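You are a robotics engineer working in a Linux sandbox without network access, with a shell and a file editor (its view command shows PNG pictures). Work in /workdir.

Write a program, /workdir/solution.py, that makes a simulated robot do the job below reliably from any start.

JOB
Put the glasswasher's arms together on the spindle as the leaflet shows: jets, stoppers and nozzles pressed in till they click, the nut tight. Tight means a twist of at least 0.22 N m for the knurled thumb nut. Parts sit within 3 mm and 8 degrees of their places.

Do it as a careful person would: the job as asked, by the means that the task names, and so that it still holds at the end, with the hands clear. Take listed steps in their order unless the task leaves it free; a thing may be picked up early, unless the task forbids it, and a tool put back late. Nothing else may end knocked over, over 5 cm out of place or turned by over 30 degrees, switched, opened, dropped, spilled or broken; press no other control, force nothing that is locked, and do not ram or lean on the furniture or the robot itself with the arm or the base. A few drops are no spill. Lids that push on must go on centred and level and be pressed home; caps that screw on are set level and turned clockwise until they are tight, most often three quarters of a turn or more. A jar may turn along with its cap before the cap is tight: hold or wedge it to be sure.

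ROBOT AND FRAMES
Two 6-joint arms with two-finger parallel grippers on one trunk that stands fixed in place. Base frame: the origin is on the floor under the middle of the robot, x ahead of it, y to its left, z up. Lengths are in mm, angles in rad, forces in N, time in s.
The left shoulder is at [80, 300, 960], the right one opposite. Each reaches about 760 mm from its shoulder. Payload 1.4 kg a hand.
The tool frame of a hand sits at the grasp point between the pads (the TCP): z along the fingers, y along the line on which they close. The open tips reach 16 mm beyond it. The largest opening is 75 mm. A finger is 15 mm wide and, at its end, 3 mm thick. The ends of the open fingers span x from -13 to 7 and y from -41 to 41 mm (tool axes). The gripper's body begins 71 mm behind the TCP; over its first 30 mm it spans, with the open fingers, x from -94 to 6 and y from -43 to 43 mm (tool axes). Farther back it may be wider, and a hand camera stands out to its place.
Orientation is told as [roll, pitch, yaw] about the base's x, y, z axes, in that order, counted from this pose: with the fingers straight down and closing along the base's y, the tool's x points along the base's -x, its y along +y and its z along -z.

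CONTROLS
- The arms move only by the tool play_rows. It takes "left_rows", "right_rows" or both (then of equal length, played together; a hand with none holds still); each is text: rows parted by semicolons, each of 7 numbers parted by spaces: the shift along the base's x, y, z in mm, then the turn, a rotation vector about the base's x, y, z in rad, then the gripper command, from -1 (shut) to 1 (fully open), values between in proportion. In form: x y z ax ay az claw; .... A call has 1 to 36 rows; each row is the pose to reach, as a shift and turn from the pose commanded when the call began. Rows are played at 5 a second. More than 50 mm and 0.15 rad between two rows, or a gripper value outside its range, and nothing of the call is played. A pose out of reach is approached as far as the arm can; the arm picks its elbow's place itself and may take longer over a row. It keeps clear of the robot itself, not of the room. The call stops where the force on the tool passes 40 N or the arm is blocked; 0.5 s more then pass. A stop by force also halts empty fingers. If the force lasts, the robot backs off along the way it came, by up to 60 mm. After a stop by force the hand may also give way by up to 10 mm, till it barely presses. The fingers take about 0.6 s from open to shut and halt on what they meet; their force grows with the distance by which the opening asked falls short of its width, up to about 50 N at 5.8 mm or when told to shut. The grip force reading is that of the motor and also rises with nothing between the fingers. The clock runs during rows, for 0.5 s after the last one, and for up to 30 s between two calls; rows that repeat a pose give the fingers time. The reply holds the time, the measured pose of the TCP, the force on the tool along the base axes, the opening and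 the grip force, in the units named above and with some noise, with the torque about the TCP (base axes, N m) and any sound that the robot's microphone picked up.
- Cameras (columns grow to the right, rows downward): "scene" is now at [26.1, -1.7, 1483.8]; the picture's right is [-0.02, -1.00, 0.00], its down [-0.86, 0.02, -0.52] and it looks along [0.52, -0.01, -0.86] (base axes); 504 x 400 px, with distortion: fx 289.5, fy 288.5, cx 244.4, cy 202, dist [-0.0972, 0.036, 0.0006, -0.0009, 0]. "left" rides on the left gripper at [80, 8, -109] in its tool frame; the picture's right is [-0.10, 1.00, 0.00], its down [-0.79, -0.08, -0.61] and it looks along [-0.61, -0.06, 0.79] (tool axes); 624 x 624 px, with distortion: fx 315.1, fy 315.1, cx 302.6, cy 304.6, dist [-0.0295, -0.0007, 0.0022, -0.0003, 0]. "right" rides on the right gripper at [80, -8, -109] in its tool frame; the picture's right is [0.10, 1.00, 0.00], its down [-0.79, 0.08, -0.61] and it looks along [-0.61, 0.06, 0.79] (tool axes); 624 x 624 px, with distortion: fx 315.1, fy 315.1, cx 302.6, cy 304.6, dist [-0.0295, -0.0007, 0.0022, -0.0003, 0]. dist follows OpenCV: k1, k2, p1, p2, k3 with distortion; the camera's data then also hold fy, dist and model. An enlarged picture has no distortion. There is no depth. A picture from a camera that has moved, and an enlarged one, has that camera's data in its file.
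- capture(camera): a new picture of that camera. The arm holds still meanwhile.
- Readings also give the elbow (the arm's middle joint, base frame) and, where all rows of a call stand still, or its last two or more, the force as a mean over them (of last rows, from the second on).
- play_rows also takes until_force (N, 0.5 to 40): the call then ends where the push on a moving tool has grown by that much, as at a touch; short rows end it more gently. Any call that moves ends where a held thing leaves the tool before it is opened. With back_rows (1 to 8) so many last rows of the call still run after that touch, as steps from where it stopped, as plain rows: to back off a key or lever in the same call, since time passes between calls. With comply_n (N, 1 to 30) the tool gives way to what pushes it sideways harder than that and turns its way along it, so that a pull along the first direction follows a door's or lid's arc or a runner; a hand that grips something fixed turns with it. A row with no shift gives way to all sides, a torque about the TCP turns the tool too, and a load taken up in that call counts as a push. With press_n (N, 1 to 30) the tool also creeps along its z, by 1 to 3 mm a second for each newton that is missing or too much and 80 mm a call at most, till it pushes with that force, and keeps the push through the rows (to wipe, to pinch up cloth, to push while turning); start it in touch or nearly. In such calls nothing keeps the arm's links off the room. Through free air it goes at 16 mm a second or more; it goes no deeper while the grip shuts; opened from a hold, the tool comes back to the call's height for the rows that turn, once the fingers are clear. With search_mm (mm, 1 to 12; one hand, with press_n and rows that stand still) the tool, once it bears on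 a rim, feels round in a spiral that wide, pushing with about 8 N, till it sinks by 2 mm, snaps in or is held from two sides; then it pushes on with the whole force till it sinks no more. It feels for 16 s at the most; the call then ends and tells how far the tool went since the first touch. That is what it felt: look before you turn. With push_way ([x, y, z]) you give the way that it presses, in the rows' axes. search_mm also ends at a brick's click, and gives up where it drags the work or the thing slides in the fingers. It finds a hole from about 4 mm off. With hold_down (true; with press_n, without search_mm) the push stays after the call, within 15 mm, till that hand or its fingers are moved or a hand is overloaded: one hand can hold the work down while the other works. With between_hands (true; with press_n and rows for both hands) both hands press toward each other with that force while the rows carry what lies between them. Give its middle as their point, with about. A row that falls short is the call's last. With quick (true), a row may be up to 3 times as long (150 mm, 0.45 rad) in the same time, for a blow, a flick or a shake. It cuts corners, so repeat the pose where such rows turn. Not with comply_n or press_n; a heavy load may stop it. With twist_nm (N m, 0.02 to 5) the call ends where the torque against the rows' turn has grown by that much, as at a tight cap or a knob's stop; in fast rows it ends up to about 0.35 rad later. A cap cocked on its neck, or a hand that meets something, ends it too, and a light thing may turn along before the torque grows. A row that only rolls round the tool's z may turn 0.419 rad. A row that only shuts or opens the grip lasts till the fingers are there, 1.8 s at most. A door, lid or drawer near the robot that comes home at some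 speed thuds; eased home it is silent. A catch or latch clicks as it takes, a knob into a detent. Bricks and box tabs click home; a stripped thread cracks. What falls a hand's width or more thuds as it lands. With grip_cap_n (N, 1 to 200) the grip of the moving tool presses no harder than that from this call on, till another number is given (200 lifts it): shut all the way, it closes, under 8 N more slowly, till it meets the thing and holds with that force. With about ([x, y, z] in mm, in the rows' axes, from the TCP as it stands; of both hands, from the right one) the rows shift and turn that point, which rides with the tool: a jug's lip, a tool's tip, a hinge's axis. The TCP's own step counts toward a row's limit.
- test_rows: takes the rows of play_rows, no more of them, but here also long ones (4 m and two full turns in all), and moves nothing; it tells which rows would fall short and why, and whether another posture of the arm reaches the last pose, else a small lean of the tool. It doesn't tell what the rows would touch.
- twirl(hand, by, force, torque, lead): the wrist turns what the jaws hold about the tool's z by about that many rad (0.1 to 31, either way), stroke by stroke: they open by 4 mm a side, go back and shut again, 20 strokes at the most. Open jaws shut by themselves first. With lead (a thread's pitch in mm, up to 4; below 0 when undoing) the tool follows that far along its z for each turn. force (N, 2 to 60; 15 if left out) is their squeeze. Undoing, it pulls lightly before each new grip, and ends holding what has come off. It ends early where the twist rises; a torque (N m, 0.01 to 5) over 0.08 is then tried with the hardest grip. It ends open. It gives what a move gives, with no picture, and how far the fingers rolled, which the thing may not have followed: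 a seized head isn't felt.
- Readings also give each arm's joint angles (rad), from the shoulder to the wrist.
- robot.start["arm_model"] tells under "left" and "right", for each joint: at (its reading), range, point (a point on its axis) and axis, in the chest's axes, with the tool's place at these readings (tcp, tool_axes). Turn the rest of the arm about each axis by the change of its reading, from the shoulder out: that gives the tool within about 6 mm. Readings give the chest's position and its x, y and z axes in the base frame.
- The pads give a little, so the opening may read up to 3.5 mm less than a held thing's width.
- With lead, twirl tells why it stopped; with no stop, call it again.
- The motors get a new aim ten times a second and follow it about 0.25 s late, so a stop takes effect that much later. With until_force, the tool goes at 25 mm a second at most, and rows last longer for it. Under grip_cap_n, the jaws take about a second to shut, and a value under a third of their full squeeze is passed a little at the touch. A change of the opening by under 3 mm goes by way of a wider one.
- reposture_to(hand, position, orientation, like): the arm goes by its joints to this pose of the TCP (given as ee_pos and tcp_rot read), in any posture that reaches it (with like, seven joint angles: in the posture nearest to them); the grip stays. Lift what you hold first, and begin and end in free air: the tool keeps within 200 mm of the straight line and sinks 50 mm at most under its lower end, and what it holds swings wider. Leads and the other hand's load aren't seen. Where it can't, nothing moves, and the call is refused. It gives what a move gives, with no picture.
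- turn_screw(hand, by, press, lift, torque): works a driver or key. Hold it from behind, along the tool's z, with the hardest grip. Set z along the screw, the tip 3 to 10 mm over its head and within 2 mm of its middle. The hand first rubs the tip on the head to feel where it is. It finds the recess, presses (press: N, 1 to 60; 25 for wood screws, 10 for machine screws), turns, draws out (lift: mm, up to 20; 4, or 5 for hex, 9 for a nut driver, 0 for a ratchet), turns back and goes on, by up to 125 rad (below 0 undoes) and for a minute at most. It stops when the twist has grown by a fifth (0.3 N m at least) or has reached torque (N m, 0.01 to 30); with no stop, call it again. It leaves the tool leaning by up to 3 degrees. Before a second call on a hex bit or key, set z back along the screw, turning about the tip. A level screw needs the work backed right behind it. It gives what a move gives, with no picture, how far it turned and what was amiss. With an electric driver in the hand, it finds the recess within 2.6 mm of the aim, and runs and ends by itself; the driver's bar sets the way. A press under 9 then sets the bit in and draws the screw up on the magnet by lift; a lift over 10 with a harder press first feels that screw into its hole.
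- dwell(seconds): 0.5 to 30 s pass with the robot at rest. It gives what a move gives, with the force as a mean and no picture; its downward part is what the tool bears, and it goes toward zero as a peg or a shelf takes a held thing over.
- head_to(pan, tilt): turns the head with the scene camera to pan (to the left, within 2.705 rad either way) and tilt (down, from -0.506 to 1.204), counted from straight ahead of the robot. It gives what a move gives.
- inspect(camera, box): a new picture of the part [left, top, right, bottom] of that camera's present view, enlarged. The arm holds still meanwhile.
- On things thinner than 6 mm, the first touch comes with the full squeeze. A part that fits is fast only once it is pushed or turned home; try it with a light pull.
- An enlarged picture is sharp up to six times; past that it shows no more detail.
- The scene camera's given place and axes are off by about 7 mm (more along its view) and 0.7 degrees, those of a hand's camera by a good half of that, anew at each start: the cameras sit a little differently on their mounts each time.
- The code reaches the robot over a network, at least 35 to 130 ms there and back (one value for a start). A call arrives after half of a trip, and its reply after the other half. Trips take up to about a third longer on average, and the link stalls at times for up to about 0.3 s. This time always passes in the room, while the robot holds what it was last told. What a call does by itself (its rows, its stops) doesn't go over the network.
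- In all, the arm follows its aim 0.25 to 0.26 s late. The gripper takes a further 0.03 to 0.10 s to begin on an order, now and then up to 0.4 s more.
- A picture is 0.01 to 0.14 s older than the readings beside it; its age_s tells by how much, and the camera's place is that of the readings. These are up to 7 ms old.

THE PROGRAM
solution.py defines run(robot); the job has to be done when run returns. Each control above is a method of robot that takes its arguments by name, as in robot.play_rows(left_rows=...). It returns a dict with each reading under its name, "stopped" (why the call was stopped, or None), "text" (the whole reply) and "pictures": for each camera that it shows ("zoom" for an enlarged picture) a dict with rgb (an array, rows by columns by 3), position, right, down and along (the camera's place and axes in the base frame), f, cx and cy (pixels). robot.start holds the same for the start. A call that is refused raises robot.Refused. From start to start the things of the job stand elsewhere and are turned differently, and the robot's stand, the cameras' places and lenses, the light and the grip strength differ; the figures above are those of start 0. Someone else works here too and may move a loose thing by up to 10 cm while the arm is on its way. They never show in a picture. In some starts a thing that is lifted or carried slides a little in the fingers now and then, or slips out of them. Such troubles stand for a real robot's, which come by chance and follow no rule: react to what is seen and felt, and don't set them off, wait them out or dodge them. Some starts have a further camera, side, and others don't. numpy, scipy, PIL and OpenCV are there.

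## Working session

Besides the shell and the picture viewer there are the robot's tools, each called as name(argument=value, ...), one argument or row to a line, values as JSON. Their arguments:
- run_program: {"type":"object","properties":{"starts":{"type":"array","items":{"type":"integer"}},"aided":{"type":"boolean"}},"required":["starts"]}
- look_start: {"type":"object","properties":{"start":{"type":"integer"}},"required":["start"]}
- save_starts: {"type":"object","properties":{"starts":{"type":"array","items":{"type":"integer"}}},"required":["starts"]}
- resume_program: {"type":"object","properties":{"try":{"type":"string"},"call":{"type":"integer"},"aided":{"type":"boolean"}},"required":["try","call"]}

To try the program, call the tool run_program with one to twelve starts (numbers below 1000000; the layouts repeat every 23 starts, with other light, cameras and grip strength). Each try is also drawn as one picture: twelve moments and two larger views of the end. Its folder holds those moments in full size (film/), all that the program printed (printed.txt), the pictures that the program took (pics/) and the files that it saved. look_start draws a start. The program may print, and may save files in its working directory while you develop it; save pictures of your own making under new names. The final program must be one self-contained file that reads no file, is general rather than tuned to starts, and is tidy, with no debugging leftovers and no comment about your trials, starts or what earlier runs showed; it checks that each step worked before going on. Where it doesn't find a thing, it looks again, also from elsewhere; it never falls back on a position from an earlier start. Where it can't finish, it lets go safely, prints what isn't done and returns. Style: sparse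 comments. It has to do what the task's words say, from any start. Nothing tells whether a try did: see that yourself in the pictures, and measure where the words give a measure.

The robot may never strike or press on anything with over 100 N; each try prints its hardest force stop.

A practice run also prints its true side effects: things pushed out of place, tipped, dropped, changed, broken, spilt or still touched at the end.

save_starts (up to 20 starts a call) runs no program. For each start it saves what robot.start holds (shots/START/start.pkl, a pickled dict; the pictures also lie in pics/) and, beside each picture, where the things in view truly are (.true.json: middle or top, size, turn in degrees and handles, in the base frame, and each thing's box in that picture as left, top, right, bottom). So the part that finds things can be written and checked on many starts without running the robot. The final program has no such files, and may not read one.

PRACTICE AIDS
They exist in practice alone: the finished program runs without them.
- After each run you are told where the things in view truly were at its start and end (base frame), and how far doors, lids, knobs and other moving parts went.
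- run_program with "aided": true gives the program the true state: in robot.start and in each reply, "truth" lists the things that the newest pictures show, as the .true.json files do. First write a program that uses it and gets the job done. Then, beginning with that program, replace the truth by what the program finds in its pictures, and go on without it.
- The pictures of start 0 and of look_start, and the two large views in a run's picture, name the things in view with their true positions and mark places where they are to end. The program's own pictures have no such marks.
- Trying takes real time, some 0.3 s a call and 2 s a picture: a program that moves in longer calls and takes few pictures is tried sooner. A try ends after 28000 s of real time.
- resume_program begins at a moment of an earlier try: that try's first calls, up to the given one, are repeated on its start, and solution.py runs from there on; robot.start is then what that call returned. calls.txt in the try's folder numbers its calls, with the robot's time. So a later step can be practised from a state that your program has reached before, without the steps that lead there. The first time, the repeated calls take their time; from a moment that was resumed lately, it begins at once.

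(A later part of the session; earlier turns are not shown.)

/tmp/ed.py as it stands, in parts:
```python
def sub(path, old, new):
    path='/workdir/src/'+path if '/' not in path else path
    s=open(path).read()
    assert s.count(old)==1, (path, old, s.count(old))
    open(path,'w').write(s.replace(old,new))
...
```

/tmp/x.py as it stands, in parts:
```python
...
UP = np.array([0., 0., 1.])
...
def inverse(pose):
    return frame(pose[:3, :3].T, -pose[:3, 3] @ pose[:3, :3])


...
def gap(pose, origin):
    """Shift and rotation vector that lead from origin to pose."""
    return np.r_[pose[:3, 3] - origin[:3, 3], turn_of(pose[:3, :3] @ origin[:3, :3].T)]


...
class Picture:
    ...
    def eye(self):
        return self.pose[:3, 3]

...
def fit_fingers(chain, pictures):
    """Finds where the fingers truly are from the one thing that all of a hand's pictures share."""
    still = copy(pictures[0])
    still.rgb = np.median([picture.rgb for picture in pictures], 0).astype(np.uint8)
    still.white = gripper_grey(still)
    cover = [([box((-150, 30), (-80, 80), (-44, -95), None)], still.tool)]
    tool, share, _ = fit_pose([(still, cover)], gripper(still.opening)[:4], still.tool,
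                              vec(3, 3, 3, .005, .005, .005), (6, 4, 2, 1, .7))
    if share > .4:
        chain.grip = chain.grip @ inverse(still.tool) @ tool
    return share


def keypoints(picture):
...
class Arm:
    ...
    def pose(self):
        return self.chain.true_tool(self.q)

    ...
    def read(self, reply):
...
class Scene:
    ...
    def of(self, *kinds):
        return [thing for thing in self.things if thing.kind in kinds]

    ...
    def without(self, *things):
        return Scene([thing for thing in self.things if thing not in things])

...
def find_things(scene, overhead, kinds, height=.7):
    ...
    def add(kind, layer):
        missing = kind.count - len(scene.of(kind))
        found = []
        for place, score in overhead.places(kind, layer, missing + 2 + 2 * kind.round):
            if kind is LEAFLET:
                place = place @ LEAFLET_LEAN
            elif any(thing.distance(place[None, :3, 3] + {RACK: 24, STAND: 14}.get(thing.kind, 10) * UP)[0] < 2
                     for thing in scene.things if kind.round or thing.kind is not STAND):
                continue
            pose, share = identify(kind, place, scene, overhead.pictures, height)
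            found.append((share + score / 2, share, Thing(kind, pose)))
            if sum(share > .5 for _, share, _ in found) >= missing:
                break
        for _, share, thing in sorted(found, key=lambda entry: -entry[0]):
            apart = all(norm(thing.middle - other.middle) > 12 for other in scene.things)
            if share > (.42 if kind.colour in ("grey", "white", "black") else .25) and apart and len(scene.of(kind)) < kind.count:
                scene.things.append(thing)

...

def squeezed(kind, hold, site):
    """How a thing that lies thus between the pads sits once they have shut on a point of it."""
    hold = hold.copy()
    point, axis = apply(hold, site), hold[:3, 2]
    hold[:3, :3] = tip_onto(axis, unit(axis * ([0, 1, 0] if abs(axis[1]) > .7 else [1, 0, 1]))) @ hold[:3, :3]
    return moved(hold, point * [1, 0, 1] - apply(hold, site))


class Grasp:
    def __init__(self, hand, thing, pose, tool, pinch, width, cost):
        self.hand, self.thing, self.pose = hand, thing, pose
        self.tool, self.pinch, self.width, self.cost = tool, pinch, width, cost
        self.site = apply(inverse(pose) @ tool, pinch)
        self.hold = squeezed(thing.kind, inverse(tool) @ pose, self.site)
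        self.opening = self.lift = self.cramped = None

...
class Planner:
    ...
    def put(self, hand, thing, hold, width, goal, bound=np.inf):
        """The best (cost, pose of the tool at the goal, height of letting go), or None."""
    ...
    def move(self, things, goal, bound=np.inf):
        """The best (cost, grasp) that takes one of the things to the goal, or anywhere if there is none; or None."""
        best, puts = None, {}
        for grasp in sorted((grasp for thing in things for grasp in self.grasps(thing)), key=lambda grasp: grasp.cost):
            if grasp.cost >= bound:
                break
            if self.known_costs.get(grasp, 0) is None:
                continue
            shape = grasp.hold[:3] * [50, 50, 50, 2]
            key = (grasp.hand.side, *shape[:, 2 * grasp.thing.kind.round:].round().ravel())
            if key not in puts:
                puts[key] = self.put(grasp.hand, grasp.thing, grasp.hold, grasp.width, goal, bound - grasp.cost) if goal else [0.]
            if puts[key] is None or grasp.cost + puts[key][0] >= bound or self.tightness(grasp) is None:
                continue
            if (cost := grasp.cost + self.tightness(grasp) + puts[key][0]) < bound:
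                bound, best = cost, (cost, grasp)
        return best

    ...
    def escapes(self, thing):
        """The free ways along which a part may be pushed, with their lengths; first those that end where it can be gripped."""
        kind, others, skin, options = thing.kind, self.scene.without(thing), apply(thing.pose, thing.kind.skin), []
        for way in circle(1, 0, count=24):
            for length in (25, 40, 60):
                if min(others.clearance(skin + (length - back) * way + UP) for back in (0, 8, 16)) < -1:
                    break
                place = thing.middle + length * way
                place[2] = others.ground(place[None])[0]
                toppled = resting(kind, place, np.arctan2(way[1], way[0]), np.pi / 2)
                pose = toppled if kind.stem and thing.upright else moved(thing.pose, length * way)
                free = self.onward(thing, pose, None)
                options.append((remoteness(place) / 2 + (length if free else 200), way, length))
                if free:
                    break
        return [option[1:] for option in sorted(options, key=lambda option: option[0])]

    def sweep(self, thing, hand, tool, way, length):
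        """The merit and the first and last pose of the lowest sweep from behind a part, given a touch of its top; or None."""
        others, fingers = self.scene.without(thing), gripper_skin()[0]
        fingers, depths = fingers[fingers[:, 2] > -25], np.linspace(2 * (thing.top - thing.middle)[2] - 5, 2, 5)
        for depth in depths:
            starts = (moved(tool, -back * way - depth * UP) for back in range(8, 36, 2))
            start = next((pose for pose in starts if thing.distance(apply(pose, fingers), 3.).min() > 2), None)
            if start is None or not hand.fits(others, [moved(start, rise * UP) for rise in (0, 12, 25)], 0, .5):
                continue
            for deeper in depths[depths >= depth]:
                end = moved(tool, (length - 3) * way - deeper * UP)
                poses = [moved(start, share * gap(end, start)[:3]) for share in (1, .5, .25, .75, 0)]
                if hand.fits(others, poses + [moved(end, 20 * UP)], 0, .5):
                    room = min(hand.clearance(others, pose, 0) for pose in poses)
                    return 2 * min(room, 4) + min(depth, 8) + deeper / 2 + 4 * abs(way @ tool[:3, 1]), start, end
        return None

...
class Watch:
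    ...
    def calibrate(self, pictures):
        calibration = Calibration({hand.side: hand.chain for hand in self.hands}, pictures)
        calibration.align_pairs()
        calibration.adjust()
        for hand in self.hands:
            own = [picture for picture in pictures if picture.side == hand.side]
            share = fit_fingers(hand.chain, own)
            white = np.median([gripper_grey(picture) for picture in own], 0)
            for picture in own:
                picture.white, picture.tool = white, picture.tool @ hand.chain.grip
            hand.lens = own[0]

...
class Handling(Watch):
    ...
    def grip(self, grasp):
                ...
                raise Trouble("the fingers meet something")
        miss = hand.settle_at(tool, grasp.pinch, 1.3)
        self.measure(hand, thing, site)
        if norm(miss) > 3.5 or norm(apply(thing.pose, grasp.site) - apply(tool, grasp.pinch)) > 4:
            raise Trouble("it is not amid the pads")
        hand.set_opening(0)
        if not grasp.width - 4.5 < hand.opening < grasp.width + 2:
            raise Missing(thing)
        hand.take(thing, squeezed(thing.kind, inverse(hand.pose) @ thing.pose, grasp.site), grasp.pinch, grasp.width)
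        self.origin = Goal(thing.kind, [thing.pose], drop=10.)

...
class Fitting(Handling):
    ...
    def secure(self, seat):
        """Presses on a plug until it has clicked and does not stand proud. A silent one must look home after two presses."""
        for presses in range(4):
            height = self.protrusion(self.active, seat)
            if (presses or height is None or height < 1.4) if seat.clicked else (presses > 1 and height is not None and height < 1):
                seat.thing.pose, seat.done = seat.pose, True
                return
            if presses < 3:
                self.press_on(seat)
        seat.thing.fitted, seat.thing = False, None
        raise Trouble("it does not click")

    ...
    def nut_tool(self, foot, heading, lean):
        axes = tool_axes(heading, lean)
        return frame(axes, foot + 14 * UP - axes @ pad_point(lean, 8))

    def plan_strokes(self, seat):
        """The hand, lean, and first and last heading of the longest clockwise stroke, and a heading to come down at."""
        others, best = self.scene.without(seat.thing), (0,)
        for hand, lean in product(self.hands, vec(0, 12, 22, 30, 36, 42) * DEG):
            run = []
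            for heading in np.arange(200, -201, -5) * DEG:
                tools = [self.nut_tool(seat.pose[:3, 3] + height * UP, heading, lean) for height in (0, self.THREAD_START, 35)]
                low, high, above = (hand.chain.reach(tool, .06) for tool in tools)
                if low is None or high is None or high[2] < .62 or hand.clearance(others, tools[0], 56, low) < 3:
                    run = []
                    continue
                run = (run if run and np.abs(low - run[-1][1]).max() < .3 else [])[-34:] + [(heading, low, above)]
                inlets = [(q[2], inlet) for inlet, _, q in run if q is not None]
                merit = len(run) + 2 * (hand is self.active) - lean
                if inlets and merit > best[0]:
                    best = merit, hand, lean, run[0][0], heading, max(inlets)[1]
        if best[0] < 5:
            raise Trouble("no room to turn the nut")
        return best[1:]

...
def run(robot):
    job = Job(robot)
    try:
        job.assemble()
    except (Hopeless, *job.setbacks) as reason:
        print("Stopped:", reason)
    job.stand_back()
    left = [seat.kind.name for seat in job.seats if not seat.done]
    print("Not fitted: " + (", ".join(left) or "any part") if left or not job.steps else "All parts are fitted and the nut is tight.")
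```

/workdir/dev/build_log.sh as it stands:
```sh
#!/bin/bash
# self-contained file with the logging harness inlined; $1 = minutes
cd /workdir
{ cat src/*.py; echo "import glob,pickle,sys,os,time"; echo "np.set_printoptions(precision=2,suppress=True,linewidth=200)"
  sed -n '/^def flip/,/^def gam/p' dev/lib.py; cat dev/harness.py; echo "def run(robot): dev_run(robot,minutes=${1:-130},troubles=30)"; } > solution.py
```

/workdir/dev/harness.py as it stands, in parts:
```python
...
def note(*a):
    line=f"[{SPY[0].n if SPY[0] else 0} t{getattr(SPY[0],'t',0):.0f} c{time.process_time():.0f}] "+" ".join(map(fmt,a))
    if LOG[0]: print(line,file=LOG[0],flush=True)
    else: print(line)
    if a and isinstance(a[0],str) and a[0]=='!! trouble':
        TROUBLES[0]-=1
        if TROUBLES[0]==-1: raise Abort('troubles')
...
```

```bash
cd /workdir && python3 - <<'E'
exec(open('/workdir/dev/ed.py').read())
sub('k_plans.py','def squeezed(kind, hold, site):','def squeezed(hold, site):')
sub('k_plans.py','squeezed(thing.kind, inverse(tool)','squeezed(inverse(tool)')
sub('m_handling.py','squeezed(thing.kind, inverse(hand.pose)','squeezed(inverse(hand.pose)')
sub('f_calibration.py','''@ tool
    return share
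''','''@ tool
    note("fingers", share, gap(chain.grip, np.eye(4)))  #dev
''')
sub('l_watch.py','''            share = fit_fingers(hand.chain, own)
            note("fingers", hand.side, len(own), share, gap(hand.chain.grip, np.eye(4)))  #dev
''','''            fit_fingers(hand.chain, own)
''')
sub('i_finding.py','''            if share > (.42 if kind.colour in ("grey", "white", "black") else .25) and apart and len(scene.of(kind)) < kind.count:
''','''            least = .42 if kind.colour in ("grey", "white", "black") else .25
            if share > least and apart and len(scene.of(kind)) < kind.count:
''')
sub('k_plans.py','''                puts[key] = self.put(grasp.hand, grasp.thing, grasp.hold, grasp.width, goal, bound - grasp.cost) if goal else [0.]
''','''                held = grasp.hand, grasp.thing, grasp.hold, grasp.width
                puts[key] = self.put(*held, goal, bound - grasp.cost) if goal else [0.]
''')
sub('k_plans.py','"""The free ways along which a part may be pushed, with their lengths; first those that end where it can be gripped."""','"""The ways and lengths by which a part may be pushed; first those that end where it can be gripped."""')
sub('k_plans.py','"""The merit and the first and last pose of the lowest sweep from behind a part, given a touch of its top; or None."""','"""The merit, first and last pose of the lowest sweep from behind a part, given a touch of its top; or None."""')
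sub('n_job.py','''            if (presses or height is None or height < 1.4) if seat.clicked else (presses > 1 and height is not None and height < 1):
                seat.thing.pose''','''            if seat.clicked:
                home = presses or height is None or height < 1.4
            else:
                home = presses > 1 and height is not None and height < 1
            if home:
                seat.thing.pose''')
sub('n_job.py','''                tools = [self.nut_tool(seat.pose[:3, 3] + height * UP, heading, lean) for height in (0, self.THREAD_START, 35)]
''','''                tools = [self.nut_tool(foot, heading, lean) for foot in feet]
''')
sub('n_job.py','''        others, best = self.scene.without(seat.thing), (0,)
''','''        others, best = self.scene.without(seat.thing), (0,)
        feet = [seat.pose[:3, 3] + height * UP for height in (0, self.THREAD_START, 35)]
''')
sub('n_job.py','''    print("Not fitted: " + (", ".join(left) or "any part") if left or not job.steps else "All parts are fitted and the nut is tight.")''','''    if left or not job.steps:
        print("Not fitted:", ", ".join(left) or "any part")
    else:
        print("All parts are fitted and the nut is tight.")''')
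E
(python3 dev/mock.py 0.15 040_start3:111 > /tmp/m11.out 2>&1 &); ./build.sh /tmp/x.py; python3 dev/lint.py /tmp/x.py; sleep 200; cat /tmp/m11.out /tmp/m12.out | tail; dev/msum.sh 111 112; cat dev/harness.py
```

```text
undefined self top
long lines []
runs/040_start3/keep/0056_step.pkl 111 Hopeless('blue jet: no way to get at it') robot 491s calls 217 cpu 105s left 11 snapped 5 turns 0.0
runs/040_start8/keep/0056_step.pkl 112 ok robot 1720s calls 735 cpu 84s left 0 snapped 12 turns 6.3
2 bush 3.07;4 relay blue jet@[581.7 -80.1 744.8] ;6 wash arm 4.92;8 blue jet 1.11;8 blue jet 1.02;9 mock: slip blue jet@[588.7 75.3 753. ] ;9 !! trouble Missing;10 blue jet 1.03;11 P;11 blue jet 1.23;12 yellow jet 0.76;12 yellow jet 0.76;13 P;13 relay blue jet@[588.7 75.3 753. ] ;17 relay blue jet@[588.7 75.3 753. ] ;32 !! trouble Missing;32 relay blue jet@[588.7 75.3 753. ] ;36 relay blue jet@[588.7 75.3 753. ] ;50 !! trouble Missing;51 relay blue jet@[588.7 75.3 753. ] ;54 relay blue jet@[588.7 75.3 753. ] ;69 !! trouble Missing;69 relay blue jet@[588.7 75.3 753. ] ;73 relay blue jet@[588.7 75.3 753. ] ;87 !! trouble Missing;88 relay blue jet@[588.7 75.3 753. ] ;91 relay blue jet@[588.7 75.3 753. ] ;
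2 bush 2.51;5 wash arm 3.24;5 mock: slip wash arm@[544.9 40.6 771.5] ;5 !! trouble Missing;6 blue jet 0.76;7 P;7 blue jet 0.41;8 blue jet 0.41;8 mock: slip blue jet@[ 355.1 -100.6 748. ] ;8 !! trouble Missing;9 blue jet 0.76;9 P;10 yellow jet 0.42;10 P;33 relay blue jet@[ 355.1 -100.6 748. ] ;38 relay blue jet@[381.4 172.6 748. ] ;39 blue jet 0.41;41 relay yellow jet@[ 596.9 -208.3 740.2] ;42 mock: slip yellow jet@[ 355.5 -143. 748. ] ;42 !! trouble Missing;48 relay yellow jet@[ 365.2 -123.4 748. ] ;48 yellow jet 0.41;49 stopper 0.42;50 P;52 relay stopper@[ 646.7 -344.4 739.3] ;52 stopper 0.41;53 mock: slip stopper@[594.7 224.1 750.4] ;53 !! trouble Missing;57 relay stopper@[594.7 224.1 750.4] ;58 stopper 0.41;58 P;59 sleeve 0.95;60 rinse arm 2.71;60 bush 1.00;61 nut 0.81;62 mock: slip nut@[590.6 68. 745. ] ;62 !! trouble Missing;63 relay nut@[590.6 68. 745. ] ;71 relay nut@[590.6 68. 745. ] ;72 nut 0.76;74 strokes left 42.00 30.00 -85.00 -25.00;78 nozzle 0.41;78 nozzle 1.87;79 nozzle 0.41;82 relay nozzle@[ 543.5 -136. 740.1] ;83 nozzle 3.63;84 P;
# dev harness: logging, call counting, checkpoints
import hashlib,io,traceback
class Abort(BaseException): pass
LIMIT=[1e18]; TROUBLES=[99]
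LAGS=[]; LOG=[None]; SPY=[None]; COUNT=[0]
def fmt(x):
    if isinstance(x,Thing): return f"{x.kind.name}@{x.pose[:3,3].round(1)} yaw{yaw_of(x.pose)/DEG:.1f} tilt{tilt_of(x.pose)/DEG:.1f}"
    if isinstance(x,np.ndarray) and x.shape==(4,4):
        return f"T{x[:3,3].round(1)} h{np.arctan2(-x[0,1],x[1,1])/DEG:.0f} l{np.arctan2(-x[2,0],-x[2,2])/DEG:.0f}"
    if isinstance(x,(float,np.floating)): return f"{x:.2f}"
    return str(x)
def note(*a):
    line=f"[{SPY[0].n if SPY[0] else 0} t{getattr(SPY[0],'t',0):.0f} c{time.process_time():.0f}] "+" ".join(map(fmt,a))
    if LOG[0]: print(line,file=LOG[0],flush=True)
    else: print(line)
    if a and isinstance(a[0],str) and a[0]=='!! trouble':
        TROUBLES[0]-=1
        if TROUBLES[0]==-1: raise Abort('troubles')
class Spy:
    def __init__(s,robot,n=0): s.truth=None; s.t=0; s.r=robot; s.n=n; s.start=robot.start; s.Refused=robot.Refused; s.last=None
    def __getattr__(s,name):
        f=getattr(s.r,name)
        def g(**k):
            try: out=f(**k)
            except s.Refused as e:
                note('REFUSED',name,e); raise
            s.n+=1
            s.t=out.get('t',getattr(s,'t',0))
            if time.time()>LIMIT[0]: LIMIT[0]=1e18; raise Abort('wall time')
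            if 'truth' in out: s.truth=out['truth']
            if name not in('capture','inspect'):
                odd={k:v for k,v in out.items() if not k.startswith(('left_','right_','chest','head')) and k not in('t','text','pictures','truth') and v and 'joints allow' not in k and k!='stops so far'}
                if odd: note('  reply',name,odd)
                s.last=out
            return out
        return g
def _names(): return {id(v):k for k,v in globals().items() if isinstance(v,(type,Kind)) and (isinstance(v,Kind) or v.__module__ in('builtins',globals().get('__name__')) and k[0].isupper())}
class _P(pickle.Pickler):
    def persistent_id(s,o):
        if isinstance(o,Spy): return ('robot',)
        if SPY[0] and o is SPY[0].Refused: return ('refused',)
        if id(o) in s.names: return ('name',s.names[id(o)])
        if isinstance(o,np.ndarray) and o.dtype==np.uint8 and o.size>1e5:
            f=os.path.abspath('arr/'+hashlib.md5(o.tobytes()).hexdigest()+'.png'); os.makedirs('arr',exist_ok=True)
            if not os.path.exists(f): cv2.imwrite(f,o,[cv2.IMWRITE_PNG_COMPRESSION,1])
            return ('arr',f)
class _U(pickle.Unpickler):
    def persistent_load(s,p):
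        if p[0]=='refused': return SPY[0].Refused if SPY[0] else Abort
        return SPY[0] if p[0]=='robot' else globals()[p[1]] if p[0]=='name' else cv2.imread(p[1])
def keep(tag,obj):
    if not LOG[0]: return
    os.makedirs('keep',exist_ok=True); p=_P(open(f'keep/{SPY[0].n:04d}_{tag}.pkl','wb')); p.names=_names(); p.dump(obj)
def fetch(path): return _U(open(sorted(glob.glob(path))[-1],'rb')).load()
def show(tag,picture,*things,text=''):
    if not LOG[0]: return
    im=gam(picture.rgb,.7).copy(); os.makedirs('dbg',exist_ok=True)
    with open('dbg/meta.pkl','ab') as f: pickle.dump((SPY[0].n,tag,{k:v for k,v in picture.__dict__.items() if k not in('rgb','blocked')},[(next((k.name for k in FIXTURES+PARTS if k.solids is s),None),p) for s,p in things]),f)
    for k,(solids,pose) in enumerate(things): draw(im,picture,solids,pose,[(gripper(picture.opening)[:-2],picture.tool)],[(0,255,0),(255,0,255),(0,255,255)][k%3],spacing=7)
    im=flip(im); cv2.putText(im,f'{SPY[0].n} {tag} {text}',(4,18),0,.6,(255,255,0),2)
    os.makedirs('dbg',exist_ok=True); COUNT[0]+=1; cv2.imwrite(f'dbg/{SPY[0].n:04d}_{COUNT[0]%100:02d}_{tag}.jpg',im[...,::-1])
def begin(robot,checkpoint=None):
    LOG[0]=open('log.txt','w'); n=int(os.path.basename(sorted(glob.glob(checkpoint))[-1])[:4]) if checkpoint else 0
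    SPY[0]=Spy(robot,n)
    return fetch(checkpoint) if checkpoint else SPY[0]
NAMES={'blue jet':'blue wash jet','yellow jet':'yellow wash jet','nozzle':'red rinse nozzle','stopper':'end stopper','bush':'bearing bush','sleeve':'spacer sleeve','nut':'knurled thumb nut','wash arm':'plastic wash arm','rinse arm':'steel rinse arm'}
def truth(job,hand,seat,shift=None):
    T=[t for t in getattr(SPY[0],'truth',None) or [] if t['name']==NAMES[seat.kind.name]]
    if not T: return
    mine=apply(hand.pose@hand.hold,seat.kind.centre) if hand.held else apply(seat.pose,seat.kind.centre)
    t=min(T,key=lambda t:norm(mine-t['centre'])); st=[t['centre'] for t in SPY[0].truth if 'stand' in t['name'] or 'spindle' in t['name']]
    note('  truth',seat.kind.name,hand.side,t['centre'],t['tilt'],t['yaw'],'believed',None if shift is None else mine-apply(seat.pose,seat.kind.centre)-shift,'seat',seat.pose[:3,3],'tool',hand.pose,'stand',st[:1])
def upgrade(w):
    for h in w.hands:
        d=h.__dict__
        if 'q' in d: d['motors']=d.pop('q'); d['play']=d.pop('way'); d['heard']=''
        d.setdefault('bend',0.); d.setdefault('weight',0.); d.setdefault('spot',np.zeros(3))
    return w

def dev_run(robot,checkpoint=None,minutes=60,troubles=8,before=None):
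    LIMIT[0]=time.time()+60*minutes; TROUBLES[0]=troubles; t0=time.time()
    job=begin(robot,checkpoint)
    if not checkpoint: job=Job(job)
    try:
        if before: job=before(job)
        try: job.assemble()
        except (Hopeless,Trouble) as e: note('STOP',repr(e))
        keep('end',job); job.stand_back()
    except Abort as e: note('STOP abort',e)
    except Exception: note('STOP crash',traceback.format_exc())
    import resource
    pickle.dump(LAGS,open('lags.pkl','wb'))
    left=[seat.kind.name for step in job.steps for seat in step if not seat.done] if isinstance(job,Job) else '?'
    note('END left',len(left),left[:1],'wall',(time.time()-t0)/60,'MB',resource.getrusage(0).ru_maxrss//1024)
```

```bash
cd /workdir && rm -rf old/src_044 && cp -r src old/src_044 && dev/build_log.sh 95 && python3 -m py_compile solution.py && python3 dev/lint.py solution.py | grep undefined
```

```text
undefined self top
```

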